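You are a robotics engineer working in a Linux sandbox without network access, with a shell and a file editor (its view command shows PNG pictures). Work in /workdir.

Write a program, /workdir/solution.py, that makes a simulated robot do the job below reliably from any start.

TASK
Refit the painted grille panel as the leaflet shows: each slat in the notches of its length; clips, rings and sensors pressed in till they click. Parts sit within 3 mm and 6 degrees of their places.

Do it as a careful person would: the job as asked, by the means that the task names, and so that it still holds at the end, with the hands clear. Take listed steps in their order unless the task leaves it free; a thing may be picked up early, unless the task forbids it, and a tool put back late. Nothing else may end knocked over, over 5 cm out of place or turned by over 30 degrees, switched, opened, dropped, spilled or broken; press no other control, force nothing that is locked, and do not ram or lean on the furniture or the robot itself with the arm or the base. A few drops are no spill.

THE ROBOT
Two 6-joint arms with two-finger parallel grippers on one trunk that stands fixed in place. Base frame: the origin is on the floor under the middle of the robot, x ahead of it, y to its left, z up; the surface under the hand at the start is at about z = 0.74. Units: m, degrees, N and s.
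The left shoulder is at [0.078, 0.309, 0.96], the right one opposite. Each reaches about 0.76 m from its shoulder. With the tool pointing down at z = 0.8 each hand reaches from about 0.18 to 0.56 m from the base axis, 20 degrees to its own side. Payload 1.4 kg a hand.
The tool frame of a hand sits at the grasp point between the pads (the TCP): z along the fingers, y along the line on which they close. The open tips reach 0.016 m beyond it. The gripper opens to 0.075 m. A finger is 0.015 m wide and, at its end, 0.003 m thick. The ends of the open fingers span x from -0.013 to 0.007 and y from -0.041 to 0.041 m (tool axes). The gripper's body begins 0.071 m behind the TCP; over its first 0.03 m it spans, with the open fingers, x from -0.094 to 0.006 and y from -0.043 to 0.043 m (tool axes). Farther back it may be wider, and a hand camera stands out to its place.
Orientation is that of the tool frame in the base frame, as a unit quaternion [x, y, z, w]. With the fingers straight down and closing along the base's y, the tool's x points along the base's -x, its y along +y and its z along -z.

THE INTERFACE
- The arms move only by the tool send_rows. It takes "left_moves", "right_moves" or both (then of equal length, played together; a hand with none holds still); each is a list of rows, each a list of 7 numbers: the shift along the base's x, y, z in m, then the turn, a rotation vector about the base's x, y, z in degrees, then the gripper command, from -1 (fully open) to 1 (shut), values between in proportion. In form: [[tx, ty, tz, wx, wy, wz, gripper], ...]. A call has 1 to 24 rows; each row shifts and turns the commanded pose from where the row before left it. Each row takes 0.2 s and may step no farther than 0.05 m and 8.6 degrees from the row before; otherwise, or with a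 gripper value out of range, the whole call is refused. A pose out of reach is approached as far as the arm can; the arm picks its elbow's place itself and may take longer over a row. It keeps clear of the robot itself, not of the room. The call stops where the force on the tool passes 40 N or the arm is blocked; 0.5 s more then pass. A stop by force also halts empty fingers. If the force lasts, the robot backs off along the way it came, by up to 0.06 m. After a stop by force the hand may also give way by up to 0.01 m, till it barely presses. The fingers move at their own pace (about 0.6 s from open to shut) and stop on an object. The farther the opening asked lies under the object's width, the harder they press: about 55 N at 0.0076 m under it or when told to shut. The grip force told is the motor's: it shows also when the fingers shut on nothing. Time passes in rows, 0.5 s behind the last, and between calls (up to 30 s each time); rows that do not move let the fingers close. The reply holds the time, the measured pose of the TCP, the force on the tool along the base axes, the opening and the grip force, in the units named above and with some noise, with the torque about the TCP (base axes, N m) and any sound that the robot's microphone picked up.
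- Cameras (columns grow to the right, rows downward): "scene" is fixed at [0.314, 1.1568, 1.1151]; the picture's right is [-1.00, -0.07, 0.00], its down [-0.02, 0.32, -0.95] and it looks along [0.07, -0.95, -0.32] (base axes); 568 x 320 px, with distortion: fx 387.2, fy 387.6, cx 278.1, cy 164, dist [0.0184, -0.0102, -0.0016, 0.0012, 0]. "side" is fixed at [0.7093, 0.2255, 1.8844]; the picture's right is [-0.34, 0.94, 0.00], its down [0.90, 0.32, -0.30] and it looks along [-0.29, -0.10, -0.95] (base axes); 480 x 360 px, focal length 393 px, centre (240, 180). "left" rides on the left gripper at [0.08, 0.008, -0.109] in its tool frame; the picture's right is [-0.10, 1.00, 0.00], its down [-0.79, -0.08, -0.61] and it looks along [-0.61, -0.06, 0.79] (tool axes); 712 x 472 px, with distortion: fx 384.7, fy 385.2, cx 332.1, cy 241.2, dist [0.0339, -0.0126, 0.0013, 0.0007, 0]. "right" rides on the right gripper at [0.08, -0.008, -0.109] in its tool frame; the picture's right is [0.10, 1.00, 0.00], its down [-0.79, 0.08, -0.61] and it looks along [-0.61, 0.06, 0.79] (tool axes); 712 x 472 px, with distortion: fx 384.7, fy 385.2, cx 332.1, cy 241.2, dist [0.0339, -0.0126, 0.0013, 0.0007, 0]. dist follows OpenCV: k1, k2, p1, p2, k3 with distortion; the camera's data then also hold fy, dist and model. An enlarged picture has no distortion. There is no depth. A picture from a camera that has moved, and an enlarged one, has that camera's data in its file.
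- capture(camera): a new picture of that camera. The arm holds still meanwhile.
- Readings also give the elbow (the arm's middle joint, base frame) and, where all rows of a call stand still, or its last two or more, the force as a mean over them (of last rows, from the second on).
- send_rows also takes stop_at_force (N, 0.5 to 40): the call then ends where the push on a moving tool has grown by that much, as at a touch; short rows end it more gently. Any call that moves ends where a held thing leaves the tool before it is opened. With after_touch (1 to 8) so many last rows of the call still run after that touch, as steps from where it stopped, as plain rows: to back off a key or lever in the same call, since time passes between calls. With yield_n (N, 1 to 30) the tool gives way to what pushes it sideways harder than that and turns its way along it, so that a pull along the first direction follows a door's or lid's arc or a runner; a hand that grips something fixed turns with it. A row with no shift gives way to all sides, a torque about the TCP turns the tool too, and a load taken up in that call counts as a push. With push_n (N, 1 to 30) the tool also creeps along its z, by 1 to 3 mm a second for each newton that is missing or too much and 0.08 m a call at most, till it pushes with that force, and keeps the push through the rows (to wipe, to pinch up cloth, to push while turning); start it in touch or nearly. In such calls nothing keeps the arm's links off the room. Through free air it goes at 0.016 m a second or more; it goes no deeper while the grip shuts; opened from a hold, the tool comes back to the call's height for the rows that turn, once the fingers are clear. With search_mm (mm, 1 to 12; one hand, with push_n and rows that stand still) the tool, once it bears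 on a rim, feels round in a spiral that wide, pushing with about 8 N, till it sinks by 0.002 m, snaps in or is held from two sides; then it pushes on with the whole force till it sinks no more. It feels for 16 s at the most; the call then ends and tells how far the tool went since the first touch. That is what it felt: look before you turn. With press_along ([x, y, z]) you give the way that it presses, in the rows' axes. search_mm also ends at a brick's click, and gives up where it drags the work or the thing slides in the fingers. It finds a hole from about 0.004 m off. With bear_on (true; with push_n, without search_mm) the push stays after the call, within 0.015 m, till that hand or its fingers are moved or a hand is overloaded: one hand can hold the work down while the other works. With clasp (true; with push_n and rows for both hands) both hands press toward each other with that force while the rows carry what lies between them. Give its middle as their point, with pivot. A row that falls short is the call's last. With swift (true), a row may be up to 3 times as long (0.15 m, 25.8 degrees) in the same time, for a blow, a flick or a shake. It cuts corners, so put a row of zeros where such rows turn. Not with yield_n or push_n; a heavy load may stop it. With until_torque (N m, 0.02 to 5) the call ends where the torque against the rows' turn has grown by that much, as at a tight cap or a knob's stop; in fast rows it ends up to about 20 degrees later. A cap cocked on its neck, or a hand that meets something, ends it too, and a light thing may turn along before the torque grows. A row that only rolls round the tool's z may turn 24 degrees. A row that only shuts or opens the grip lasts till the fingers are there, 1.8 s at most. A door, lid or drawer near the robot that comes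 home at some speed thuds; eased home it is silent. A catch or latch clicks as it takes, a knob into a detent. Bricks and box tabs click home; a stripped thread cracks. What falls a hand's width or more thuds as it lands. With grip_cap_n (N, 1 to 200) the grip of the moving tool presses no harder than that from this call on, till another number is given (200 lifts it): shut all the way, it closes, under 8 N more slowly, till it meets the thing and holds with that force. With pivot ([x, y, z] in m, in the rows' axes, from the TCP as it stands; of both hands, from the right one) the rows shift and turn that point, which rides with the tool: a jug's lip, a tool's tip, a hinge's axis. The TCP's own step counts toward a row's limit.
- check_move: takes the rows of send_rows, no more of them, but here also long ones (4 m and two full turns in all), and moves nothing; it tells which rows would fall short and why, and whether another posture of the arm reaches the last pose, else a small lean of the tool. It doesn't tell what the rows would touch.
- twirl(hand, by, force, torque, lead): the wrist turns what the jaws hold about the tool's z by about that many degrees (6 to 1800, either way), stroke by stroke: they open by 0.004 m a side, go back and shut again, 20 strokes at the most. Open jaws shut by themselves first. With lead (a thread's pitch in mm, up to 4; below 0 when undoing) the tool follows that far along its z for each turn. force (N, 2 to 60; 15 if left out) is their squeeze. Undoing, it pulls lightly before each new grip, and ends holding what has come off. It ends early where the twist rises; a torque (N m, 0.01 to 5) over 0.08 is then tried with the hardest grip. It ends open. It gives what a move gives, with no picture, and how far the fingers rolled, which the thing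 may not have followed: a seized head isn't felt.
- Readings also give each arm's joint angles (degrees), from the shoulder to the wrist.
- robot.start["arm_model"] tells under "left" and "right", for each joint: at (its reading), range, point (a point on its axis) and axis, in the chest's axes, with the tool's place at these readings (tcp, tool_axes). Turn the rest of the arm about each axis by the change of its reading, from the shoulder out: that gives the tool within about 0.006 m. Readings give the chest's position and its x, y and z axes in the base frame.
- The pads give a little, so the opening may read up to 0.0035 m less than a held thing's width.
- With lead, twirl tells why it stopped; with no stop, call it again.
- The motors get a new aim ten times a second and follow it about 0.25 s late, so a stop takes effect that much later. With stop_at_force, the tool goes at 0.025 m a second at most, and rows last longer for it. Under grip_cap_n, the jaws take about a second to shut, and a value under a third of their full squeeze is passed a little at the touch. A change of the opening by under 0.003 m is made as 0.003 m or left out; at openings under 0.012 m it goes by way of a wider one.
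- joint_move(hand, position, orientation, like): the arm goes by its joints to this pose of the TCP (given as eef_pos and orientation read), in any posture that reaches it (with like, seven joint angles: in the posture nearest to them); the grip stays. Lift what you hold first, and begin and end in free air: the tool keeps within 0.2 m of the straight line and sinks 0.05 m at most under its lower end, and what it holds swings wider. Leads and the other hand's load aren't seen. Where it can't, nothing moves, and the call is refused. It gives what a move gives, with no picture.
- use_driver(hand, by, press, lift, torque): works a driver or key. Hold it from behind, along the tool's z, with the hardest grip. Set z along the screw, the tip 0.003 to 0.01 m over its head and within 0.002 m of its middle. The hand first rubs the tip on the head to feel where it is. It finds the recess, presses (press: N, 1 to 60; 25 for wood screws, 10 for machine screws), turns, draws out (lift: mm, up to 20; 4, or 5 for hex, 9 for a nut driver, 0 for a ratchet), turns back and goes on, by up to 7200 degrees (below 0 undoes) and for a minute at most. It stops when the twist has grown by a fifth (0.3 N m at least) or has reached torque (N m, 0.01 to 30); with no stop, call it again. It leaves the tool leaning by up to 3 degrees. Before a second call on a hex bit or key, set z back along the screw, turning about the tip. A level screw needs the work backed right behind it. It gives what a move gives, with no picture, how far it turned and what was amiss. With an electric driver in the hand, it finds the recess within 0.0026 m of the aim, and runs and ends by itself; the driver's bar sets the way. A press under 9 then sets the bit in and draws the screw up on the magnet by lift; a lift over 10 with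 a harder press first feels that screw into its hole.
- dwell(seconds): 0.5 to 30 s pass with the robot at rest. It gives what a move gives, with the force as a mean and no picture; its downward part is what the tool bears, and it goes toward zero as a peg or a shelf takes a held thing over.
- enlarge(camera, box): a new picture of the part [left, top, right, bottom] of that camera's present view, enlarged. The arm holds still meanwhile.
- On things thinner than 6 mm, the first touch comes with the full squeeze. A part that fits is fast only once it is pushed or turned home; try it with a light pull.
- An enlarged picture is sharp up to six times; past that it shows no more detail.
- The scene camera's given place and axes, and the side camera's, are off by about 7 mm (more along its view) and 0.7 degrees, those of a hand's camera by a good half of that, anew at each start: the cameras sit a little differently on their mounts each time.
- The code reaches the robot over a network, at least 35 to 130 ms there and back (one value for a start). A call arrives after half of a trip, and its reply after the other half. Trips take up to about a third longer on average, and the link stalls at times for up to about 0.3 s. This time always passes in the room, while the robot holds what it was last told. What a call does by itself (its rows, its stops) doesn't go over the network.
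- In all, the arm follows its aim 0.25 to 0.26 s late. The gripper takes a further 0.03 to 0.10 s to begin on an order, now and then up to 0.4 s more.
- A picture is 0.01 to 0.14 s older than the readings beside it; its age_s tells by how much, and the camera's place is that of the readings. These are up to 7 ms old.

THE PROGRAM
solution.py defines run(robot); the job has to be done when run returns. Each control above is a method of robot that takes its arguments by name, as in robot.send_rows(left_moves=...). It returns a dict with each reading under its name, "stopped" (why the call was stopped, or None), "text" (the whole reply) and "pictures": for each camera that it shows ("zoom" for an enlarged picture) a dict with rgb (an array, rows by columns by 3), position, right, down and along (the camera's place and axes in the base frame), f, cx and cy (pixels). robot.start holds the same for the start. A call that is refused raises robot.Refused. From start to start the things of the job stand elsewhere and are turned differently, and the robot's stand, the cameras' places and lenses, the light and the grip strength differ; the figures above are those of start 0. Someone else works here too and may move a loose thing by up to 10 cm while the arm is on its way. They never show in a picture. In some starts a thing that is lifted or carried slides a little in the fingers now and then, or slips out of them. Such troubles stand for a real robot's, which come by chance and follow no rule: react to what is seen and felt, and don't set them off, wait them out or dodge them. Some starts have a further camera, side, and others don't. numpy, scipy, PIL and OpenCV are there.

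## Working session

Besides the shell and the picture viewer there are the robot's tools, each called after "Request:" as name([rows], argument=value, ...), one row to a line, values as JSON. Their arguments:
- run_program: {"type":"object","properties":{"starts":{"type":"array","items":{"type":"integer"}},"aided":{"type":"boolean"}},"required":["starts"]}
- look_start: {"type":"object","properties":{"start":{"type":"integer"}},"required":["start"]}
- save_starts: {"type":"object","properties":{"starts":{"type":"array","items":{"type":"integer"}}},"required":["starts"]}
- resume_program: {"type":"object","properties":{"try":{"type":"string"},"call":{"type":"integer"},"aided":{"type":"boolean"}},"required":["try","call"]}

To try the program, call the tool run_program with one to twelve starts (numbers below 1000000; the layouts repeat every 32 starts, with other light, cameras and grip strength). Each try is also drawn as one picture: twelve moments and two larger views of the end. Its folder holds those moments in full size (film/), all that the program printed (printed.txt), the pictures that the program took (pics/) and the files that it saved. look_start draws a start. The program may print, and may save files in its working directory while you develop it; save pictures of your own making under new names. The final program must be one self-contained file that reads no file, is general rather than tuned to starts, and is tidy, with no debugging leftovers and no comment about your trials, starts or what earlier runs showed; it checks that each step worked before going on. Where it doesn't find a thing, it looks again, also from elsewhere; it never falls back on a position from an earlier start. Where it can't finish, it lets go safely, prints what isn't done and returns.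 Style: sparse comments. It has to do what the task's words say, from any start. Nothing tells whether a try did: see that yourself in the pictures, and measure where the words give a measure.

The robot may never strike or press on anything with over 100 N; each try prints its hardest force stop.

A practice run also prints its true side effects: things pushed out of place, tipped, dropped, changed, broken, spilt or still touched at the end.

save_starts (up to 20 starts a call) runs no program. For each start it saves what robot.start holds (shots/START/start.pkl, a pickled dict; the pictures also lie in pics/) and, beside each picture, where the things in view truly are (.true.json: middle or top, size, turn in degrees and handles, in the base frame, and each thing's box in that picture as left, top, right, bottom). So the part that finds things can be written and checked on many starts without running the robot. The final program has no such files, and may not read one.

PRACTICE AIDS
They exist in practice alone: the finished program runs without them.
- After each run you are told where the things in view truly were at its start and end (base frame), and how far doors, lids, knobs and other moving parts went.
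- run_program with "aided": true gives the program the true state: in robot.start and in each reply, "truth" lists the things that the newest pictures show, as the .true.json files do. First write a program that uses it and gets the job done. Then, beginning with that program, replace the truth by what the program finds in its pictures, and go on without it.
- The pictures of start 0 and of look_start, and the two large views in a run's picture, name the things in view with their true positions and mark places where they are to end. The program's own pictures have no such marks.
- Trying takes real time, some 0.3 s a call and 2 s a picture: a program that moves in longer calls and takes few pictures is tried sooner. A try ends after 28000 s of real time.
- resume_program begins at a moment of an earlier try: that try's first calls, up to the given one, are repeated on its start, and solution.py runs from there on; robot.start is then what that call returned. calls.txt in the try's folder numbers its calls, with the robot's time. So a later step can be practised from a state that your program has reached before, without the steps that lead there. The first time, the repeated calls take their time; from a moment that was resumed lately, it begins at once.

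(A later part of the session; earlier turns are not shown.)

```bash
cd /workdir; cat src/c_vision.py src/d_search.py
```

```text
# ---------------------------------------------------------------- pictures and model fitting

LINEAR = ((np.arange(256) / 255) ** 2.2).astype(np.float32)


def camera_pose(picture):
    return frame([picture["right"], picture["down"], picture["along"]], picture["position"])


@functools.lru_cache(4)
def linear_light(view):
    return cv2.GaussianBlur(LINEAR[view.rgb], (0, 0), 0.7)


@functools.lru_cache(3)
def edge_maps(view, spread):
    """How well each pixel lies on an edge: 16 maps by the way it brightens, then 8 by direction alone."""
    tone = cv2.GaussianBlur(view.rgb.astype(np.float32), (0, 0), 0.9)
    gx, gy = cv2.Sobel(tone, -1, 1, 0, scale=1 / 8), cv2.Sobel(tone, -1, 0, 1, scale=1 / 8)
    red = gx[..., 0] ** 2 + gy[..., 0] ** 2 > gx[..., 2] ** 2 + gy[..., 2] ** 2
    gx, gy = np.where(red, gx[..., 0], gx[..., 2]), np.where(red, gy[..., 0], gy[..., 2])
    size, angle = cv2.cartToPolar(gx, gy)
    size = np.maximum(size - 0.9 * cv2.blur(size, (7, 7)), 0) ** 2
    strength = (255 * size / (size + 1.5)).astype(np.uint8)
    way = (angle * (64 / np.pi) + 0.5).astype(np.uint8) & 127
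    table = np.zeros(256, np.uint8)
    kernel = cv2.getStructuringElement(cv2.MORPH_ELLIPSE, (2 * spread + 1,) * 2)
    maps = []
    for k in range(16):
        table[:128] = 255 * np.clip((32 - np.abs(wrap(np.arange(128) * 360 / 128 - 22.5 * k, 360))) / 16, 0, 1)
        agree = cv2.multiply(cv2.LUT(way, table), strength, scale=1 / 255)
        maps.append(cv2.blur(cv2.dilate(agree, kernel), (3, 3)))
    return np.array(maps + [np.maximum(maps[k], maps[k + 8]) for k in range(8)])


def map_index(normals, signs):
    way = np.round(np.arctan2(normals[..., 1], normals[..., 0]) * 8 / np.pi).astype(int)
    return np.where(signs == 0, 16 + way % 8, (way + 8 * (signs < 0)) % 16)


class View:
    """A picture, where it was taken from (T), and the shapes that ride with the camera."""

    def __init__(self, picture, T, riders=(), grey=150.0):
        self.rgb = np.ascontiguousarray(picture["rgb"], np.uint8)
        self.T = T
        self.riders = list(riders)
        self.f = np.array([picture["f"], picture.get("fy", picture["f"])], float)
        self.centre = np.array([picture["cx"], picture["cy"]], float) - 0.5
        self.dist = np.array(picture.get("dist", np.zeros(5)), float)
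        self.size = np.array(self.rgb.shape[1::-1])
        self.open = None
        self.grey = grey
        self.located, self.source = False, None

    @property
    def eye(self):
        return self.T[:3, 3]

    def project(self, points):
        local = (points - self.eye) @ self.T[:3, :3]
        depth = np.maximum(local[..., 2], 1e-3)
        x, y = local[..., 0] / depth, local[..., 1] / depth
        k1, k2, p1, p2, k3 = self.dist[:5]
        r = np.minimum(x * x + y * y, 2.0)
        gain = 1 + r * (k1 + r * (k2 + r * k3))
        return np.stack([x * gain + 2 * p1 * x * y + p2 * np.minimum(r + 2 * x * x, 6),
                         y * gain + p1 * np.minimum(r + 2 * y * y, 6) + 2 * p2 * x * y], -1) * self.f + self.centre

    def inside(self, uv, margin=4):
        return ((uv >= margin) & (uv <= self.size - 1 - margin)).all(-1)

    def hand(self):
        return [(shape, self.T @ T) for shape, T in self.riders]

    def sample(self, image, uv, *layer):
        uv = np.clip(uv + 0.5, 0, self.size - 1).astype(np.int32)
        return image[(*layer, uv[..., 1], uv[..., 0])]

    def sees(self, uv):
        """Whether these pixels are in the picture and not hidden by the hand."""
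        if self.open is None:
            self.open = np.ones(self.rgb.shape[:2], np.uint8)
            for shape, T in self.hand():
                for corners in shape.corners:
                    cv2.fillConvexPoly(self.open, cv2.convexHull(self.project(apply(T, corners)).astype(np.int32)), 0)
            self.open = cv2.erode(self.open, np.ones((9, 9), np.uint8))
        return self.inside(uv) & (self.sample(self.open, uv) > 0)

    def table_grey(self):
        """How bright the bare table is in this view, or None if little of it shows."""
        uv = self.project(np.c_[grid(span(0.22, 0.015), span(0.5, 0.015)), np.full(31 * 67, TABLE)])
        rgb = self.sample(self.rgb, uv[self.sees(uv)]).astype(float).reshape(-1, 3)
        level = rgb.max(1)[(np.ptp(rgb, axis=1) < 0.25 * rgb.max(1)) & (rgb.max(1) > 70)]
        return float(np.median(level)) if len(level) > 100 else None

    def darkness(self, rgb, light=1.0):
        return np.clip((0.66 - rgb.max(-1) / (light * self.grey)) / 0.22, 0, 1)

    def whiteness(self, rgb, light=1.0):
        return np.clip((rgb.mean(-1) / (light * self.grey) - 0.95) / 0.2, 0, 1)

    def edges_across(self, uv, normals, signs, reach):
        """Offsets and strengths of the three clearest edges along each normal."""
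        steps = np.arange(-reach - 1, reach + 1.01, 0.5)
        line = uv[:, None] + steps[None, :, None] * normals[:, None]
        profile = 0
        for aside in (-1.2, 0, 1.2):
            at = (line + aside * normals[:, None, ::-1] * (1, -1)).astype(np.float32)
            profile = profile + cv2.remap(linear_light(self), at[..., 0], at[..., 1], cv2.INTER_CUBIC, borderMode=cv2.BORDER_REPLICATE) / 3
        slope = profile[:, 2:] - profile[:, :-2]
        size = np.where(slope.sum(2) * signs[:, None] < 0, 0, np.sqrt((slope ** 2).sum(2)))
        a, b, c = size[:, :-2], size[:, 1:-1], size[:, 2:]
        offset = steps[2:-2] + 0.25 * (a - c) / np.minimum(a - 2 * b + c, -1e-9)
        strength = np.sqrt(((116 * slope[:, 1:-1] / (np.maximum(profile[:, 2:-2], 0) + 0.004) ** 0.55) ** 2).mean(2))
        strength = np.where((b > a) & (b >= c) & (strength > 1.5), strength, 0)
        best = np.argsort(-strength, 1)[:, :3]
        return np.clip(np.take_along_axis(offset, best, 1), -99, 99), np.take_along_axis(strength, best, 1)


def outline(view, shape, T, others=(), margin=1.2 * MM):
    """The edge points of a shape that the view should show: points, tangents, and which side is the brighter."""
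    points, tangents = apply(T, shape.edges[:, :3]), shape.edges[:, 3:6] @ T[:3, :3].T
    out, bulge = shape.edges[:, 6:9] @ T[:3, :3].T, shape.edges[:, 9]
    to_eye = view.eye - points
    square = to_eye - tangents * (to_eye * tangents).sum(1)[:, None]
    across = unit(np.cross(tangents, square))
    facing = (across * out).sum(1)
    k = np.minimum(np.abs(bulge) / np.maximum(np.linalg.norm(square, axis=1), 1e-6), 1)
    points = points + across * (bulge * np.where(facing < 0, -1, 1) * np.sqrt(1 - k * k))[:, None] + unit(square) * (np.abs(bulge) * k)[:, None]
    keep = view.inside(view.project(points)) & (np.linalg.norm(square, axis=1) > 0.2 * np.linalg.norm(to_eye, axis=1)) & (k < 0.9)
    keep &= (bulge == 0) | ~out.any(1) | (np.abs(facing) > 0.98)
    points, tangents, across = points[keep], tangents[keep], across[keep]
    if not len(points):
        return points, tangents, np.zeros(0)
    scene = Scene([(shape, T)] + list(others) + view.hand())
    distance = np.linalg.norm(points - view.eye, axis=1)
    depth = scene.cast(view.eye, unit(points - view.eye), np.where(scene.owners == 0, -0.3 * MM, margin))[0]
    seen = depth > distance - 3 * margin
    aside = across * np.maximum(0.8 * MM, 1.3 * distance / view.f[0])[:, None]
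    dark = (scene.cast(view.eye, unit(np.vstack([points + aside, points - aside]) - view.eye))[1] == DARK).reshape(2, -1)
    seen &= ~dark.all(0)
    return points[seen], tangents[seen], (dark[1].astype(float) - dark[0])[seen]


def image_edges(view, points, tangents):
    uv = view.project(points)
    along = unit(view.project(points + 1e-4 * tangents) - uv)
    return uv, along[:, ::-1] * (-1, 1)


def sensitivity(view, points, normals, pivot):
    """Pixels along each normal for a step of the shape about pivot."""
    local = (points - view.eye) @ view.T[:3, :3]
    g = np.c_[normals, -(normals * local[:, :2]).sum(1) / local[:, 2]] * view.f[0] / local[:, 2:] @ view.T[:3, :3].T
    return np.c_[g, np.cross(points - pivot, g)]


def moved(T, step, pivot):
    return nudge(shift(*pivot), step) @ shift(*-pivot) @ T


class Fit:
    """A fitted pose, the share of its edges that were found, and its covariance about the pivot."""

    def __init__(self, T, score=0.0, count=0, cov=None):
        self.T, self.score, self.count = T, score, count
        self.cov = np.eye(6) if cov is None else cov


def grid(*axes):
    return np.stack(np.meshgrid(*axes, indexing="ij"), -1).reshape(-1, len(axes))


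def span(reach, step):
    return np.arange(-round(reach / step), round(reach / step) + 1) * step


def edge_scores(view, shape, T, poses, others=(), spread=2):
    """For many poses near T, how well the shape's edges lie on those of the picture."""
    points, tangents, signs = outline(view, shape, T, others)
    if len(points) < 8:
        return np.zeros(len(poses))
    some = np.unique(np.linspace(0, len(points) - 1, 80).astype(int))
    index = map_index(image_edges(view, points[some], tangents[some])[1], signs[some])
    points, maps = apply(inv(T), points[some]), edge_maps(view, spread)
    return np.concatenate([view.sample(maps, view.project(apply(batch, points)), index).mean(1) for batch in batches(poses)]) / 255


def batches(items, size=2000):
    return [items[k:k + size] for k in range(0, len(items), size)]


def nudged(T, steps, pivot):
    """T for each of many steps about pivot."""
    moves = shift(*(steps[:, :3] + pivot).T)
    moves[:, :3, :3] = Rotation.from_rotvec(steps[:, 3:]).as_matrix()
    return moves @ shift(*-pivot) @ T


def refine(views, shape, T, sigma, pivot=None, others=(), rounds=((5, 2.0), (3, 1.0), (3, 0.6)), anchor=None):
    """Pulls the shape's edges onto the pictures'. sigma (6 values or a covariance) holds it near anchor."""
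    anchor = T if anchor is None else anchor
    pivot = apply(anchor, shape.middle) if pivot is None else pivot
    held = np.linalg.inv(np.diag(np.square(sigma)) if np.ndim(sigma) == 1 else sigma)
    local = apply(inv(anchor), pivot)
    for reach, width in rounds:
        centre = apply(T, local)
        rows = []
        for view in views:
            points, tangents, signs = outline(view, shape, T, others)
            if len(points):
                zoom = np.sqrt(max(view.f[0] / 400, 1))
                uv, normals = image_edges(view, points, tangents)
                offsets, strengths = view.edges_across(uv, normals, signs, int(np.ceil(reach * zoom)))
                rows.append((sensitivity(view, points, normals, centre) / zoom, offsets / zoom, strengths))
        if sum(len(row[0]) for row in rows) < 8:
            return Fit(T)
        J, offsets, strengths = (np.vstack(column) for column in zip(*rows))
        merit = strengths ** 2 / (strengths ** 2 + 9) * (strengths / (strengths.max(1, keepdims=True) + 1e-6)) ** 0.3
        away = gap(anchor @ shift(*local), T @ shift(*local))
        step, each = np.zeros(6), np.arange(len(J))
        for _ in range(7):
            match = merit / (1 + ((offsets - (J @ step)[:, None]) / (1.5 * width)) ** 2) ** 2
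            pick = match.argmax(1)
            weight = match[each, pick] / width ** 2
            known = J.T @ (J * weight[:, None]) + held
            step = np.linalg.solve(known, J.T @ (weight * offsets[each, pick]) - held @ away)
        T = moved(T, step, centre)
    close = np.abs(offsets - (J @ step)[:, None]) < 1.0
    return Fit(T, float((close * merit).max(1).mean()), len(J), np.linalg.inv(known))


SCATTER = np.random.default_rng(0).normal(size=(4000, 6))


def pin_down(views, shape, T, cov, pivot, others=(), enough=0.85, anchor=None, guesses=None):
    """Like refine, but from further guesses as long as the fit is poor."""
    anchor = T if anchor is None else anchor
    rounds = ((8, 4), (5, 2), (3, 1), (3, 0.6))
    best = refine(views, shape, T, cov, pivot, others, rounds, anchor)
    if best.score < enough and best.count:
        poses = nudged(T, SCATTER @ np.linalg.cholesky(cov if guesses is None else guesses).T, pivot)
        for k in np.argsort(-sum(edge_scores(view, shape, T, poses, others, 3) for view in views))[:5]:
            fit = refine(views, shape, poses[k], cov, pivot, others, rounds, anchor)
            best = fit if fit.score > best.score and fit.count > 0.6 * best.count else best
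            if best.score >= enough:
                break
    return best


def scatter(T, sigma):
    """The covariance, in the world's axes, of errors whose sizes are given along and about the axes of T."""
    spread = np.kron(np.eye(2), T[:3, :3]) * sigma
    return spread @ spread.T


def likeness(view, shape, T, others=()):
    """How well the picture is dark, white or neither where the shape says so, and the share of it that is in sight."""
    low, high = shape.hull.min(0) - 4 * MM, shape.hull.max(0) + 4 * MM
    points = apply(T, low + (high - low) * np.random.default_rng(0).random((500, 3)))
    uv, rays = view.project(points), unit(points - view.eye)
    scene = Scene([(shape, T)] + list(others) + view.hand())
    blur = max(0.6 * MM, 1.2 * norm(T[:3, 3] - view.eye) / view.f[0])
    _, tone, owner = scene.cast(view.eye, rays, np.where(scene.owners == 0, -blur, blur))
    _, outer_tone, outer_owner = scene.cast(view.eye, rays, blur)
    whole = Scene([(shape, T)]).cast(view.eye, rays, -blur)[2] == 0
    shown = view.inside(uv, 1)
    rgb = view.sample(view.rgb, uv).astype(float)
    sure, beside = shown & (owner == 0) & (tone == outer_tone), shown & (outer_owner < 0)
    light = np.clip(np.percentile(rgb[beside].max(1), 40) / view.grey, 0.4, 1) if beside.sum() > 5 else 0.8
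    dark = view.darkness(rgb, light)
    grey = np.ptp(rgb, axis=1) < 0.3 * rgb.max(1) + 12
    result = 1.0
    for where, match, enough in ((sure & (tone == DARK), view.darkness(rgb) * grey, 0.8), (sure & (tone == WHITE), view.whiteness(rgb, light), 0.6),
                                 (sure & (tone == CHROME), (1 - dark) * grey, 0.6), (beside, 1 - dark, 0.7)):
        if where.sum() > 5:
            result *= min(match[where].mean() / enough, 1)
    return result, (shown & (owner == 0)).sum() / max(whole.sum(), 1)


# ---------------------------------------------------------------- finding things

def blueness(rgb):
    rgb = rgb.astype(np.float32)
    return np.clip(((rgb[..., 2] - rgb[..., 0]) / (rgb.mean(-1) + 20) - 0.1) / 0.25, 0, 1)


class Overhead:
    """A view redrawn as from straight above, on level planes. Columns run along x, rows along y."""

    def __init__(self, view, low, high, step):
        self.view, self.low, self.step = view, np.array(low), step
        self.x, self.y = np.meshgrid(*(np.arange(a, b, step, dtype=np.float32) for a, b in zip(low, high)))

    def layer(self, z):
        uv = self.view.project(np.dstack([self.x, self.y, np.full_like(self.x, z)])).astype(np.float32)
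        return cv2.remap(self.view.rgb, uv, None, cv2.INTER_LINEAR, borderMode=cv2.BORDER_REPLICATE), self.view.sees(uv)


def sharpness(view, cameras, points, margin=20):
    """How well a camera like that of view would show level things at points from each pose, from 0 to 0.75."""
    local = apply(inv(cameras), points)
    uv = view.project(apply(view.T, local))
    rays = points - cameras[:, None, :3, 3]
    detail = view.f[0] * MM * -rays[..., 2] / (rays ** 2).sum(-1)
    seen = view.inside(uv, margin) & view.sees(uv) & (local[..., 2] > 0.05)
    return (np.minimum(detail ** 2, 0.75) * seen).astype(np.float32)


def sight_panel(view, turns):
    """Where the panel is by its paint alone, and the share of the paint that shows there."""
    top = Overhead(view, (-0.45, -0.6), (0.45, 0.6), 4 * MM)
    rgb, seen = top.layer(0)
    paint = (blueness(rgb) - 0.4) * seen
    u, v = np.meshgrid(span(236, 4), span(236, 4))
    found = []
    for a in turns:
        x, y = u * np.cos(a) + v * np.sin(a), np.abs(v * np.cos(a) - u * np.sin(a))
        face = (np.abs(x) < 75) & (y < np.minimum(220, 231 + 0.55 * x)) & ((np.abs(x) > 53) | (y > 98 + x / 4)) & (np.hypot(x - 22, y - 181) > 21)
        match = cv2.filter2D(paint.astype(np.float32), -1, face / (0.6 * face.sum()), borderType=cv2.BORDER_CONSTANT)
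        k = match.argmax()
        found.append((match.flat[k], shift(top.x.flat[k], top.y.flat[k]) @ spin(a)))
    return max(found, key=lambda item: item[0])


def fit_fingers(views, width):
    """The camera's true pose in the tool frame, from views that are placed in that frame."""
    hand, view = hand_shape(width), views[0]
    offsets = grid(span(14 * MM, 0.7 * MM), span(14 * MM, 0.7 * MM), span(8 * MM, 4 * MM)) @ view.T[:3, :3].T
    poses = shift(*offsets.T)
    start = poses[edge_scores(view, hand, np.eye(4), poses).argmax()]
    fit = refine(views, hand, start, [5 * MM] * 3 + [0.25 * DEG] * 3, view.eye, rounds=((6, 3), (5, 2), (3, 1), (3, 0.6)), anchor=np.eye(4))
    return inv(fit.T) @ view.T, fit.score


def find_leaflet(view):
    steps = grid(span(0.1, 4 * MM), span(0.2, 5 * MM), [0], [0], [0], span(8 * DEG, 2 * DEG))
    others, fits = [(PANEL, np.eye(4))], []
    for yaw in (-17 * DEG, 0, 17 * DEG):
        T = shift(0.2, 0, TABLE) @ spin(yaw)
        poses = nudged(T, steps, T[:3, 3])
        T = poses[edge_scores(view, LEAFLET, T, poses, others, 3).argmax()]
        fits.append(refine([view], LEAFLET, T, (0.02, 0.02, 0.001, 0.002, 0.03, 0.1), T[:3, 3], others, ((8, 4), (5, 2), (3, 1))))
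    best = max(fits, key=lambda fit: fit.score * (fit.count > 25))
    return best.T if best.score > 0.5 and best.count > 25 else None


class Evidence:
    """What several views show on level planes over a patch of table or panel: edges by direction, and tones."""

    STEP, LEVELS, RIM = 2 * MM, np.array([6, 11, 15, 21, 26]) * MM, 66
    DARK, LIGHT, WHITE, WOOD = 8, 9, 10, 11

    def __init__(self, views, low, high, ground, fixtures):
        self.low, self.ground = np.array(low), ground
        self.cells = np.ceil((np.array(high) - low) / self.STEP / 4).astype(int) * 4
        sums = np.zeros((len(self.LEVELS), 13, *self.cells), np.uint16)
        coarse = self.low + self.STEP * (4 * grid(*(np.arange(n // 4) for n in self.cells)) + 1.5)
        coarse = np.c_[coarse, np.full(len(coarse), ground + 14 * MM)]
        scene = Scene(fixtures)
        for view in views:
            weight = 30 * sharpness(view, view.T[None], coarse, 3)[0]
            lit = np.nonzero(weight > 2)[0]
            if len(lit):
                weight[lit] *= scene.cast(view.eye, unit(coarse[lit] - view.eye))[0] > np.linalg.norm(coarse[lit] - view.eye, axis=1)
                self.gather(view, (weight * (weight > 2)).astype(np.uint16).reshape(self.cells // 4).repeat(4, 0).repeat(4, 1), sums)
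        self.maps = np.zeros((len(self.LEVELS), 12, *(self.cells + 2 * self.RIM)), np.uint8)
        for level, layer in enumerate(sums):
            self.maps[level, :, self.RIM:-self.RIM, self.RIM:-self.RIM] = layer[:12] * (255 / np.maximum(layer[12], 1)).astype(np.float32)

    def gather(self, view, weights, sums):
        i, j = np.nonzero(weights)
        points = np.c_[self.low + self.STEP * np.c_[i, j], np.full(len(i), self.ground + 14 * MM)]
        flow = [(view.project(points + step) - view.project(points)).astype(np.float32) for step in MM * np.eye(3)[:2]]
        index = [map_index((np.cos(a) * flow[0] + np.sin(a) * flow[1])[:, ::-1] * (-1, 1), np.zeros(1)) for a in np.arange(8) * np.pi / 8]
        for level, height in enumerate(self.LEVELS):
            points[:, 2] = self.ground + height
            uv = view.project(points)
            u, v = np.clip(uv + 0.5, 0, view.size - 1).astype(np.int32).T
            rgb = view.rgb[v, u].astype(np.float32)
            dark, wood = view.darkness(rgb), (rgb[:, 0] > 1.6 * rgb[:, 2] + 8) & (rgb[:, 0] > 0.6 * view.grey)
            layers = [edge_maps(view, 2)[k, v, u] / np.float32(255) for k in index] + [dark, 1 - dark, view.whiteness(rgb), wood, 1]
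            weight = 8 * weights[i, j] * view.sees(uv)
            for channel, layer in enumerate(layers):
                sums[level, channel][i, j] += (layer * weight).astype(np.uint16)

    def spots(self, kind, rest, count):
        """The poses at which a part that rests like this suits the evidence best."""
        x, y, z, direction, channel = template(kind, rest).T
        levels = np.abs(z[:, None] - self.LEVELS).argmin(1)
        best, best_yaw = np.zeros(self.cells, np.uint16), np.zeros(self.cells, np.float32)
        for yaw in yaws_of(kind, rest):
            channels = np.where(channel < 0, np.round((direction + yaw) * 8 / np.pi) % 8, channel).astype(int)
            i, j = np.round(apply(spin(yaw), np.c_[x, y, z])[:, :2] / self.STEP).astype(int).T + self.RIM
            total = np.zeros(self.cells, np.uint16)
            for level, k, a, b in zip(levels, channels, i, j):
                total += self.maps[level, k, a:a + self.cells[0], b:b + self.cells[1]]
            best_yaw[total > best] = yaw
            best = np.maximum(best, total)
        found = []
        while len(found) < count and best.max() > 0.45 * 255 * len(x):
            cell = np.array(np.unravel_index(best.argmax(), best.shape))
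            T = shift(*(self.low + self.STEP * cell), self.ground) @ spin(best_yaw[tuple(cell)]) @ kind.rests[rest]
            found.append((best.max() / 255 / len(x), T))
            taken = cv2.convexHull(np.round((apply(T, kind.shape.hull)[:, :2] - self.low) / self.STEP).astype(np.int32)[:, ::-1].copy())
            cv2.fillConvexPoly(best, taken, 0)
            cv2.polylines(best, [taken], True, 0, 5)
        return found

    def blocks(self):
        """Wooden things on the table, as boxes."""
        wood = cv2.morphologyEx((self.maps[2, self.WOOD] > 110).astype(np.uint8), cv2.MORPH_OPEN, np.ones((5, 5), np.uint8))
        found = []
        for contour in cv2.findContours(wood, cv2.RETR_EXTERNAL, cv2.CHAIN_APPROX_SIMPLE)[0]:
            if cv2.contourArea(contour) > 200:
                s = Shape()
                s.prism((self.low + self.STEP * (cv2.boxPoints(cv2.minAreaRect(contour))[:, ::-1] - self.RIM)) / MM, -30, -8)
                found.append((s.done(), np.eye(4)))
        return found


def yaws_of(kind, rest):
    if kind.round:
        return [0.0] if abs(kind.rests[rest][2, 2]) > 0.99 else np.arange(16) * np.pi / 8
    return np.arange(0, 180 if abs(kind.rests[rest][2, 2]) > 0.99 else 360, 2 if kind in SLATS else 3) * DEG


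@functools.lru_cache(None)
def template(kind, rest):
    """A resting part from above: x, y, height, and an edge's direction or else the channel of a tone."""
    T = kind.rests[rest]
    above = View({"rgb": np.zeros((400, 400, 3)), "f": 1400, "cx": 200, "cy": 200}, shift(0, 0, 1) @ turn(0, np.pi))
    points, tangents, _ = outline(above, kind.shape, T)
    level = (np.abs(tangents[:, 2]) < 0.5) & (points[:, 2] > 3 * MM)
    rows = [thinned(np.c_[points, np.arctan2(tangents[:, 1], tangents[:, 0]), np.full(len(points), -1)][level], 48)]
    size = np.abs(apply(T, kind.shape.hull)).max(0) + 7 * MM
    points = grid(span(size[0], 1.5 * MM), span(size[1], 1.5 * MM), [10 * MM])
    rays, scene = unit(points - above.eye), Scene([(kind.shape, T)])
    depth, tone, _ = scene.cast(above.eye, rays, -1.5 * MM)
    beside = (scene.cast(above.eye, rays, 4 * MM)[2] < 0) & (scene.cast(above.eye, rays, 7 * MM)[2] == 0)
    points[:, 2] = np.where(np.isfinite(depth), 1 - depth, 10 * MM)
    for where, channel, count in ((tone == DARK, Evidence.DARK, 24), (tone == WHITE, Evidence.WHITE, 24), (beside, Evidence.LIGHT, 14)):
        rows.append(thinned(np.c_[points, np.zeros(len(points)), np.full(len(points), channel)][where], count))
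    return np.vstack(rows)


def thinned(rows, count):
    """So many rows whose points lie far apart."""
    chosen, apart = [], np.ones(len(rows))
    for _ in range(min(count, len(rows))):
        chosen.append(apart.argmax())
        apart = np.minimum(apart, np.linalg.norm(rows[:, :2] - rows[chosen[-1], :2], axis=1))
    return rows[chosen]


def fit_resting(view, kind, T, others, reach=6 * MM, rise=1.5 * MM):
    """A part that rests about at T, fitted to a view and scored."""
    middle = apply(T, kind.shape.middle)
    axes = spin(0 if kind.round else heading(T[:3, 0]))[:3, :3]
    across = span(reach, max(1.2 * MM, reach / 12))
    grazing = angle_between(view.eye - middle, UP) > 55 * DEG
    offsets = grid(across if kind.round else [0], across, span(3 * MM * grazing, 1.5 * MM)) @ axes.T
    lying = kind.round and abs(T[2, 2]) < 0.99
    fits = []
    for yaw in np.arange(8) * np.pi / 4 if lying else [0]:
        start = moved(T, np.r_[0, 0, 0, 0, 0, yaw], middle)
        turns = span(16 * DEG, 8 * DEG) if lying else [0] if kind.round else span(reach / 0.12, 0.7 * DEG)
        poses = nudged(start, np.array([np.r_[offset, 0, 0, a] for offset in offsets for a in turns]), middle)
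        scores = edge_scores(view, kind.shape, start, poses, others)
        if not kind.round:
            start = poses[scores.argmax()]
            along = span((8 if kind in SLATS else 2) * reach, MM)
            poses = start @ shift(along)
            scores = edge_scores(view, kind.shape, start, poses, others) - 0.5 * np.abs(along)
        fits.append((scores.max(), poses[scores.argmax()]))
    best = Part(kind, T, 0.0)
    for _, start in sorted(fits, key=lambda item: -item[0])[:3]:
        level = 4 * DEG if lying else 0.4 * DEG
        fit = refine([view], kind.shape, start, (4 * MM, 4 * MM, rise, level, level, 10 * DEG), None, others)
        like, sight = likeness(view, kind.shape, fit.T, others)
        if fit.score * like > best.score:
            best.T, best.score, best.sight, best.edges = fit.T, fit.score * like, sight, fit.score
            best.dev = (round(fit.score, 2), round(float(like), 2), fit.count)  # dev
    return best


def overlap(a, b):
    outlines = [cv2.convexHull(part.corners[:, :2].astype(np.float32) * 1000) for part in (a, b)]
    return cv2.intersectConvexConvex(*outlines)[0] / min(map(cv2.contourArea, outlines))


def find_parts(views, evidence, families, others, fallen=()):
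    """All parts of these families that the views show on the table, the surest first. Fallen kinds may lie in any way."""
    jobs = []
    for family in families:
        kind = family[(len(family) - 1) // 2]
        for rest in range(len(kind.rests) if kind in fallen else 1):
            for rough, T in evidence.spots(kind, rest, 3 * len(family) * len(kind.seats) + 2):
                corners = apply(T, kind.shape.hull)
                merits = np.array([np.sqrt(sharpness(view, view.T[None], corners, 6)[0]).mean() for view in views])
                jobs += [(k, family, T, rough) for k in np.argsort(-merits)[:2] if merits[k] > 0.7 * merits.max() > 0]
    found = []
    for k, family, T, rough in sorted(jobs, key=lambda job: job[0]):
        part = max((fit_resting(views[k], kind, T, others) for kind in family), key=lambda part: part.score)
        ray = part.middle - views[k].eye
        part.T = shift(*ray * (evidence.ground - part.corners[:, 2].min()) / ray[2]) @ part.T
        part.rough, part.view = rough, k  # dev
        part.score *= min(part.sight + 0.15, 1)
        found.append(part)
    return distinct([part for part in found if part.score > 0.35])


def distinct(parts):
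    """The surest of parts that would lie in each other, the surest first."""
    kept = []
    for part in sorted(parts, key=lambda part: -part.score):
        if all(overlap(part, other) < 0.3 or (part.astray or other.astray) and part.kind.width != other.kind.width for other in kept):
            kept.append(part)
    return kept


def along_rays(kind, T, eye):
    """Poses that look like T from eye, but lie higher, lower or aslant."""
    heights = np.arange(-30, 25, 3) * MM
    ends = apply(T, kind.ends)
    rays = (ends - eye) / (ends - eye)[:, 2:]
    if kind.round:
        height, a, b = grid(heights, span(30 * DEG, 15 * DEG), span(30 * DEG, 15 * DEG)).T
        steps = np.c_[np.outer(height, rays.mean(0)), a, b, 0 * a]
    else:
        lifted = ends + grid(heights, heights)[..., None] * rays
        steps = np.c_[lifted.mean(1) - ends.mean(0), np.cross(T[:3, 0], unit(lifted[:, 0] - lifted[:, 1]))]
    return nudged(T, steps, ends.mean(0))


def find_astray(views, kind, around, seats, others, relief):
    """Parts that lie on the panel or on other things: sought in each view alone, then moved along its rays till all agree."""
    def likeliest(T, poses):
        scores = sum(edge_scores(view, kind.shape, T, poses) for view in views)
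        return scores.max(), poses[scores.argmax()]

    guesses = []
    for view in views:
        evidence = Evidence([view], around[:2] - 0.14, around[:2] + 0.14, 0.0, others[:1])
        for rest in range(len(kind.rests)):
            for _, T in evidence.spots(kind, rest, 10):
                score, T = likeliest(T, along_rays(kind, T, view.eye))
                guesses.append((score, T) if kind.round else likeliest(T, T @ shift(span(50 * MM, MM))))
    found = []
    for T in seats + [T for _, T in sorted(guesses, key=lambda guess: -guess[0])[:24]]:
        fit = refine(views, kind.shape, T, [3 * MM] * 3 + [8 * DEG] * 3, None, others)
        points = apply(fit.T, kind.shape.points)
        buried = np.mean(relief.height(points) > points[:, 2] + 3 * MM) > 0.2
        borne = (relief.height(points, 3) - points[:, 2]).max() > -4 * MM and relief.height(points, 2).max() > TABLE
        if fit.count > 40 and (borne and not buried or any(kind.apart(fit.T, seat) < kind.entry / 2 for seat in seats)):
            like, sight = np.mean([likeness(view, kind.shape, fit.T, others) for view in views], 0)
            found.append(Part(kind, fit.T, fit.score * like * min(sight + 0.4, 1), astray=True))
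            found[-1].dev = (round(fit.score, 2), round(float(like), 2), fit.count, round(float(sight), 2))  # dev
    return distinct([part for part in found if part.score > 0.35])
```

```bash
cd /workdir; cat src/e_arm.py src/f_plan.py
```

```text
# ---------------------------------------------------------------- kinematics and its calibration

class Chain:
    """An arm's kinematics, for many poses at once. Angles: azimuth, shoulder, elbow, wrist pitch, wrist swing, roll."""

    def __init__(self, model, chest):
        joints = [k for k, (low, high) in enumerate(model["range"]) if high > low]
        points = apply(chest, np.array(model["point"])[joints])
        axes = unit(np.array(model["axis"])[joints] @ chest[:3, :3].T)
        tool = chest @ frame(model["tool_axes"], model["tcp"])
        wrist = points[5] + axes[5] * ((points[4] - points[5]) @ axes[5])
        self.base = np.r_[points[0, :2], points[1, 2]]
        self.offset = norm(points[1] - self.base)
        self.links = np.array([norm(points[2] - points[1]), norm(points[3] - points[2]), norm(wrist - points[3])])
        self.wrist = apply(inv(tool), wrist)
        at = self.angles(tool)[0]
        turned = self.pose(at + 0.01 * np.eye(6))
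        signs = np.sign([gap(tool, T)[3:] @ axis for T, axis in zip(turned, axes)])
        spans = (np.array(model["range"])[joints] - np.array(model["at"])[joints, None]) * DEG
        self.limits = np.sort(at[:, None] + signs[:, None] * spans, 1)

    def joints(self, q):
        """Where the elbow, the wrist's pitch joint and the wrist's middle are."""
        pitch = np.cumsum(q[..., 1:4], -1)
        out, up = self.offset + np.cumsum(self.links * np.sin(pitch), -1), np.cumsum(self.links * np.cos(pitch), -1)
        return self.base + np.stack([out * np.cos(q[..., :1]), out * np.sin(q[..., :1]), up], -1)

    def pose(self, q):
        T = turn(2, q[..., 0]) @ turn(1, q[..., 1:4].sum(-1)) @ turn(0, q[..., 4]) @ turn(2, q[..., 5])
        T[..., :3, 3] = self.joints(q)[..., 2, :] - T[..., :3, :3] @ self.wrist
        return T

    def angles(self, T):
        """The angles for poses, or for the nearest ones in reach, and by how much those fall short."""
        wrist = T[..., :3, 3] + T[..., :3, :3] @ self.wrist - self.base
        azimuth = np.arctan2(wrist[..., 1], wrist[..., 0])
        M = turn(2, -azimuth) @ T
        pitch = np.arctan2(M[..., 0, 2], M[..., 2, 2]) % (2 * np.pi)
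        upper, fore, last = self.links
        out = np.hypot(wrist[..., 0], wrist[..., 1]) - self.offset - last * np.sin(pitch)
        up = wrist[..., 2] - last * np.cos(pitch)
        longest = np.sqrt(upper ** 2 + fore ** 2 + 2 * upper * fore * np.cos(4 * DEG))
        length = np.minimum(np.hypot(out, up), longest)
        elbow = np.arccos(np.clip((length ** 2 - upper ** 2 - fore ** 2) / (2 * upper * fore), -1, 1))
        shoulder = np.arctan2(out, up) - np.arctan2(fore * np.sin(elbow), upper + fore * np.cos(elbow))
        swing, roll = -np.arcsin(np.clip(M[..., 1, 2], -1, 1)), np.arctan2(M[..., 1, 0], M[..., 1, 1])
        return np.stack([azimuth, shoulder, elbow, pitch - shoulder - elbow, swing, roll], -1), np.hypot(out, up) - length

    def slack(self, q):
        """How far the joint that is nearest to its limit is from it; a straight elbow counts as a limit."""
        return np.minimum(np.minimum(q - self.limits[:, 0], self.limits[:, 1] - q).min(-1), q[..., 2] - 10 * DEG)


UNMODELLED = np.diag([(0.7 * MM) ** 2] * 3 + [(0.13 * DEG) ** 2] * 3)


def weight_moments(q):
    lean = np.sin(np.cumsum(q[..., 1:4], -1)) * (0.76, 0.47, 0.15)
    return np.cumsum(lean[..., ::-1], -1)[..., ::-1]


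class Calibration:
    """Where the panel stands, and each arm's joint offsets, sag and camera mount, fitted to all views of the panel."""

    def __init__(self, chains):
        self.chains = chains
        self.slots = {side: slice(6 + 15 * k, 21 + 15 * k) for k, side in enumerate(chains)}
        self.mounts = {}
        self.views = []
        self.prior = np.r_[0.5, 0.15, 0.77, 0, 0, 0, np.zeros(30)]
        arm = np.r_[[2 * DEG] * 6, [0.8 * DEG] * 3, [0.7 * MM] * 3, [0.25 * DEG] * 3]
        self.sigma = np.r_[0.3, 0.3, 3 * MM, 0.1 * DEG, 0.1 * DEG, 20 * DEG, arm, arm]
        self.values = self.prior.copy()
        self.spread = np.diag(self.sigma)

    def panel(self, values=None):
        return nudge(np.eye(4), (self.values if values is None else values)[:6])

    def mount(self, side, values=None):
        """The camera's pose in the tool frame. It is only turned about the fingertips, which so stay where they are seen."""
        own = (self.values if values is None else values)[self.slots[side]]
        return moved(self.mounts[side], np.r_[0, 0, 0, own[12:]], 15 * MM * UP)

    def offsets(self, side, q, values=None):
        own = (self.values if values is None else values)[self.slots[side]]
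        result = np.zeros(q.shape) + own[:6]
        result[..., 1:4] += own[6:9] * weight_moments(q)
        return result

    def tool(self, side, q, values=None):
        """The true pose in the world for angles as they are read."""
        own = (self.values if values is None else values)[self.slots[side]]
        return inv(self.panel(values)) @ self.chains[side].pose(q + self.offsets(side, q, values)) @ shift(*own[9:12])

    def angles(self, side, T):
        q, short = self.chains[side].angles(self.panel() @ T @ shift(*-self.values[self.slots[side]][9:12]))
        return q - self.offsets(side, q - self.offsets(side, q)), short

    def misses(self, values):
        result = np.zeros((len(self.views), 6))
        for side in self.mounts:
            own = [k for k, view in enumerate(self.views) if view[0] == side]
            if own:
                q, seen, weights = (np.array([self.views[k][column] for k in own]) for column in (1, 2, 3))
                model = self.tool(side, q, values) @ self.mount(side, values)
                result[own] = (weights @ gap(model, seen)[..., None])[..., 0]
        return result

    def add(self, side, q, camera, cov):
        self.views.append((side, q, camera, np.linalg.inv(np.linalg.cholesky(cov + UNMODELLED))))
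        for attempt in range(3):
            misses = self.misses(self.values)
            trust = 1 / np.sqrt(1 + (misses ** 2).sum(1, keepdims=True) / (40 if attempt else 4000))
            J = np.array([((self.misses(self.values + step) - misses) * trust).ravel() * 1e3 for step in np.diag(self.sigma) / 1e3]).T
            pull = J.T @ (misses * trust).ravel() + (self.values - self.prior) / self.sigma
            cov = np.linalg.inv(J.T @ J + np.eye(len(pull)))
            self.values = self.values - self.sigma * (cov @ pull)
        self.spread = self.sigma[:, None] * np.linalg.cholesky(cov)

    def doubt(self, side, q):
        """The covariance of the camera's pose as it is reckoned for these angles."""
        poses = np.array([self.tool(side, q, values) @ self.mount(side, values) for values in self.values + self.spread.T / 100])
        J = gap(self.tool(side, q) @ self.mount(side), poses) * 100
        return J.T @ J + UNMODELLED


# ---------------------------------------------------------------- an arm

OPEN = 75 * MM


class Trouble(Exception):
    """A step didn't go as planned."""


class Gone(Trouble):
    """A part is no longer where it was."""

    def __init__(self, part, why):
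        super().__init__(f"a {part.kind.name} {why}")
        self.part = part


class Arm:
    """Moves in the world's frame. Rows always start from the pose as read, so each move also mends the last one's error."""

    def __init__(self, robot, side, calibration):
        self.robot, self.side, self.calibration = robot, side, calibration
        self.chain = calibration.chains[side]
        self.take(robot.start)
        self.opening = self.width
        self.lens = robot.start["pictures"][side]
        self.nominal_mount = inv(self.read) @ camera_pose(self.lens)
        calibration.mounts[side] = self.nominal_mount
        self.error = np.zeros(6)
        self.clicked = False
        self.load, self.hold, self.origin = None, None, None
        self.failures = []

    def take(self, reply):
        self.read = pose(Rotation.from_quat(reply[self.side + "_orientation"]).as_matrix(), reply[self.side + "_eef_pos"])
        self.q = self.chain.angles(self.read)[0]
        self.width = reply[self.side + "_gripper_width"]
        self.force = np.array(reply[self.side + "_contact_force"])  # dev

    @property
    def mount(self):
        return self.calibration.mount(self.side)

    @property
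    def tool(self):
        return nudge(self.calibration.tool(self.side, self.q), self.error)

    def send(self, steps, **options):
        """Plays steps (shift, turn) as rows. Returns why they were stopped, or None."""
        grip = float(np.clip(1 - 2 * self.opening / OPEN, -1, 1))
        rows = [[*map(float, step[:3]), *map(float, step[3:] / DEG), grip] for step in np.asarray(steps, float)]
        for batch in batches(rows, 24):
            try:
                reply = self.robot.send_rows(**{self.side + "_moves": batch}, **options)
            except self.robot.Refused as refusal:
                raise Trouble(f"a move was refused: {refusal}")
            self.take(reply)
            self.clicked |= any(sound in str(reply.get("heard")) for sound in ("snap", "click"))
            if "heard" in reply:  # dev
                note("heard", reply["heard"])
            if self.load is not None:
                self.load.T = self.tool @ self.hold
                if self.width < 3 * MM or "left the tool" in str(reply["stopped"]):
                    part, self.load = self.load, None
                    raise Gone(part, "slipped out of the fingers")
            if reply["stopped"] or "out of reach" in reply["text"]:
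                note("stopped", reply["stopped"])
                return reply["stopped"] or "out of reach"
        return None

    def readings(self, poses):
        return self.chain.pose(self.calibration.angles(self.side, np.array([nudge(T, -self.error) for T in poses]))[0])

    def steps(self, legs, pace=35 * MM):
        """Steps along legs of poses, with a halt between one leg and the next."""
        steps, here = [], self.read
        for leg in legs:
            aims = np.concatenate([[here], self.readings(leg)])
            moves = gap(aims[:-1], aims[1:])
            times = np.r_[0, np.cumsum(np.maximum(np.linalg.norm(moves[:, :3], axis=1) / pace, np.linalg.norm(moves[:, 3:], axis=1) / (7 * DEG)) + 1e-6)]
            marks = np.interp(np.linspace(0, times[-1], int(np.ceil(times[-1])) + 1), times, np.arange(len(aims)))
            index = np.minimum(marks.astype(int), len(moves) - 1)
            aims = np.array([nudge(aims[k], (mark - k) * moves[k]) for k, mark in zip(index, marks)])
            steps += [np.zeros(6)] * bool(steps) + list(gap(aims[:-1], aims[1:]))
            here = aims[-1]
        return steps

    def move(self, *poses, pace=35 * MM, **options):
        return self.send(self.steps([[T] for T in poses], pace), **options)

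    def trace(self, poses):
        """A row for each pose after the first, which stands for the present command. For moves in contact."""
        aims = self.readings(poses)
        return self.send(gap(aims[:-1], aims[1:]))

    def press(self, force):
        self.send(np.zeros((4, 6)), push_n=force, press_along=[0, 0, -1])

    def settle(self, T, within=0.5 * MM, lever=0.06, tries=4):
        """Moves to T and mends what the joints' friction leaves over. An angle counts as its arc at lever."""
        for _ in range(tries):
            miss = gap(self.tool, T)
            if norm(miss[:3]) < within and norm(miss[3:]) * lever < within:
                break
            if self.move(T):
                raise Trouble("the hand was stopped on its way")

    def withdraw(self, T):
        """Moves out of contact to T. After a push the command lies deep under the hand, so this may take several moves."""
        for _ in range(4):
            if self.move(T, pace=10 * MM) == "out of reach" or norm(gap(self.tool, T)[:3]) < 4 * MM:
                break

    def grip(self, opening):
        self.opening = min(opening, OPEN)
        self.send([np.zeros(6)])

    def picture(self, box=None):
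        if box is None:
            return self.robot.capture(camera=self.side)["pictures"][self.side]
        return self.robot.enlarge(camera=self.side, box=[float(edge) for edge in box])["pictures"]["zoom"]

    def view(self, picture):
        view = View(picture, self.tool @ self.mount, [(hand_shape(self.width), inv(self.mount))])
        view.source = self.side, self.q
        return view

    def look(self):
        picture = self.picture()
        self.read = camera_pose(picture) @ inv(self.nominal_mount)
        self.q = self.chain.angles(self.read)[0]
        return self.view(picture)


# ---------------------------------------------------------------- keeping clear of things

class Relief:
    """How high everything stands over the table, in whole mm on a 1 mm grid, widened by each of MARGINS."""

    LOW, CELLS, MARGINS = np.array([-0.75, -0.9]), (1400, 1800), (0, 2, 5, 12)

    def __init__(self, placed, under=None):
        heights = np.zeros(self.CELLS, np.uint8) if under is None else under.maps[0].copy()
        for shape, T in placed:
            for corners, planes in zip(shape.corners, Scene([(shape, T)]).planes):
                cells = (apply(T, corners)[:, :2] - self.LOW) / MM
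                low, high = np.clip([cells.min(0), cells.max(0) + 1], 0, self.CELLS).astype(int)
                x, y = (self.LOW[k] + (np.arange(low[k], high[k]) + 0.5) * MM for k in (0, 1))
                top, bottom = np.full((len(x), len(y)), 9.0), np.full((len(x), len(y)), -9.0)
                for a, b, c, d in np.unique(planes, axis=0):
                    level = -(a * x[:, None] + b * y + d) / (c if abs(c) > 1e-6 else 1e-6)
                    top, bottom = (np.minimum(top, level), bottom) if c > -1e-6 else (top, np.maximum(bottom, level))
                patch = heights[low[0]:high[0], low[1]:high[1]]
                patch[:] = np.maximum(patch, np.clip((top - TABLE) / MM + 0.5, 0, 255) * (top > bottom))
        self.maps = np.array([cv2.dilate(heights, cv2.getStructuringElement(cv2.MORPH_ELLIPSE, (2 * m + 1,) * 2)) for m in self.MARGINS])

    def height(self, points, level=0):
        cell = np.clip((points[..., :2] - self.LOW) / MM, 0, np.array(self.CELLS) - 1).astype(np.int32)
        return self.maps[level, cell[..., 0], cell[..., 1]] * MM + TABLE

    def depth(self, poses, points, level, floor=TABLE):
        """How far points riding on each pose lie under the relief; those marked for it keep 5 mm more away."""
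        wide = points[:, 3].astype(int)
        levels, result = np.maximum(level, 2 * wide), []
        for batch in batches(poses, 500):
            placed = apply(batch.astype(np.float32), points[:, :3])
            result.append((np.maximum(self.height(placed, levels), floor) + 5 * MM * wide - placed[..., 2]).max(1))
        return np.concatenate(result + [[]])


def tool_turn(yaw, tilt=0.0, lean=0.0):
    """yaw: where the camera faces. tilt: the fingers point ahead, the camera dips. lean: they point aside."""
    return spin(yaw) @ turn(1, -tilt) @ turn(0, lean) @ turn(1, np.pi)


def strain(arm, poses):
    """What poses cost for being near the arm's limits; infinite beyond them."""
    q, short = arm.calibration.angles(arm.side, poses)
    slack = arm.chain.slack(q)
    return np.where((short > 0) | (slack < 3 * DEG), np.inf, 2 * np.maximum(1 - slack / (18 * DEG), 0) ** 2)


def route(arm, goal, points, relief, above=14 * MM):
    """Legs of poses that take the hand and its load to goal over everything in between, or None."""
    start = arm.tool
    ends = arm.calibration.angles(arm.side, np.array([start, goal]))[0]
    middle = ends.mean(0)
    tucked = np.r_[middle[0], 10 * DEG, 95 * DEG, 75 * DEG, 0, middle[5]]
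    low, high = (arm.chain.limits + (5 * DEG, -5 * DEG)).T
    low[2] = 12 * DEG
    s = np.linspace(0, 1, 41)
    found = []
    for pull in (0, 0.4, 0.8):
        q = ends[0] + s[:, None] * (ends[1] - ends[0]) + pull * np.sin(np.pi * s)[:, None] * (tucked - middle)
        poses = arm.calibration.tool(arm.side, q)
        poses[:, 2, 3] = np.interp(s, (0, 1), (start[2, 3], goal[2, 3]))
        lowest = poses[:, 2, 3].copy()
        for _ in range(3):
            poses[:, 2, 3] = arch(poses[:, 2, 3] + np.maximum(relief.depth(poses, points, 3, TALLEST) + above, 0))
            q = arm.calibration.angles(arm.side, poses)[0]
            poses = arm.calibration.tool(arm.side, np.clip(q, low, high))
        if relief.depth(poses, points, 2).max() < -above / 2:
            found.append(((poses[:, 2, 3] - lowest).max() + 0.1 * pull + 0.5 * np.maximum(low - q, q - high).max().clip(0), poses))
    if not found:
        return None
    poses = min(found, key=lambda item: item[0])[1]
    rises, sinks = norm(gap(start, poses[0])[:3]) > 3 * MM, norm(gap(goal, poses[-1])[:3]) > 3 * MM
    return [poses[:1]] * rises + [poses[1:] if sinks else [*poses[1:-1], goal]] + [[goal]] * sinks


def arch(heights):
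    """The lowest curve over these heights that has no dip."""
    return np.minimum(np.maximum.accumulate(heights), np.maximum.accumulate(heights[::-1])[::-1])


def viewpoints(arm, targets, distance, points, relief):
    """Tool poses whose camera shows the targets just ahead of the fingertips, and what each costs."""
    target = targets.mean(0)
    radial = heading(target - apply(inv(arm.calibration.panel()), arm.chain.base))
    yaw, tilt, farther = grid(radial + span(110 * DEG, 22 * DEG), np.arange(-30, 41, 10) * DEG, (0.75, 1)).T
    poses = tool_turn(yaw, tilt)
    rays = poses[:, :3, :3] @ arm.mount[:3, :3] @ unit((0, -0.27, 1))
    poses[:, :3, 3] = target - rays * (distance * farther)[:, None] - poses[:, :3, :3] @ arm.mount[:3, 3]
    cost = strain(arm, poses) + 12 * (1 + rays[:, 2]) + 4 * (1 - farther)
    cost += 0.3 * np.abs(arm.calibration.angles(arm.side, poses)[0] - arm.q).max(1)
    cost += 20 * (sharpness(arm.view(arm.lens), poses @ arm.mount, targets) == 0).mean(1)
    cost[relief.depth(poses, points, 3) > -12 * MM] = np.inf
    return poses, cost
```

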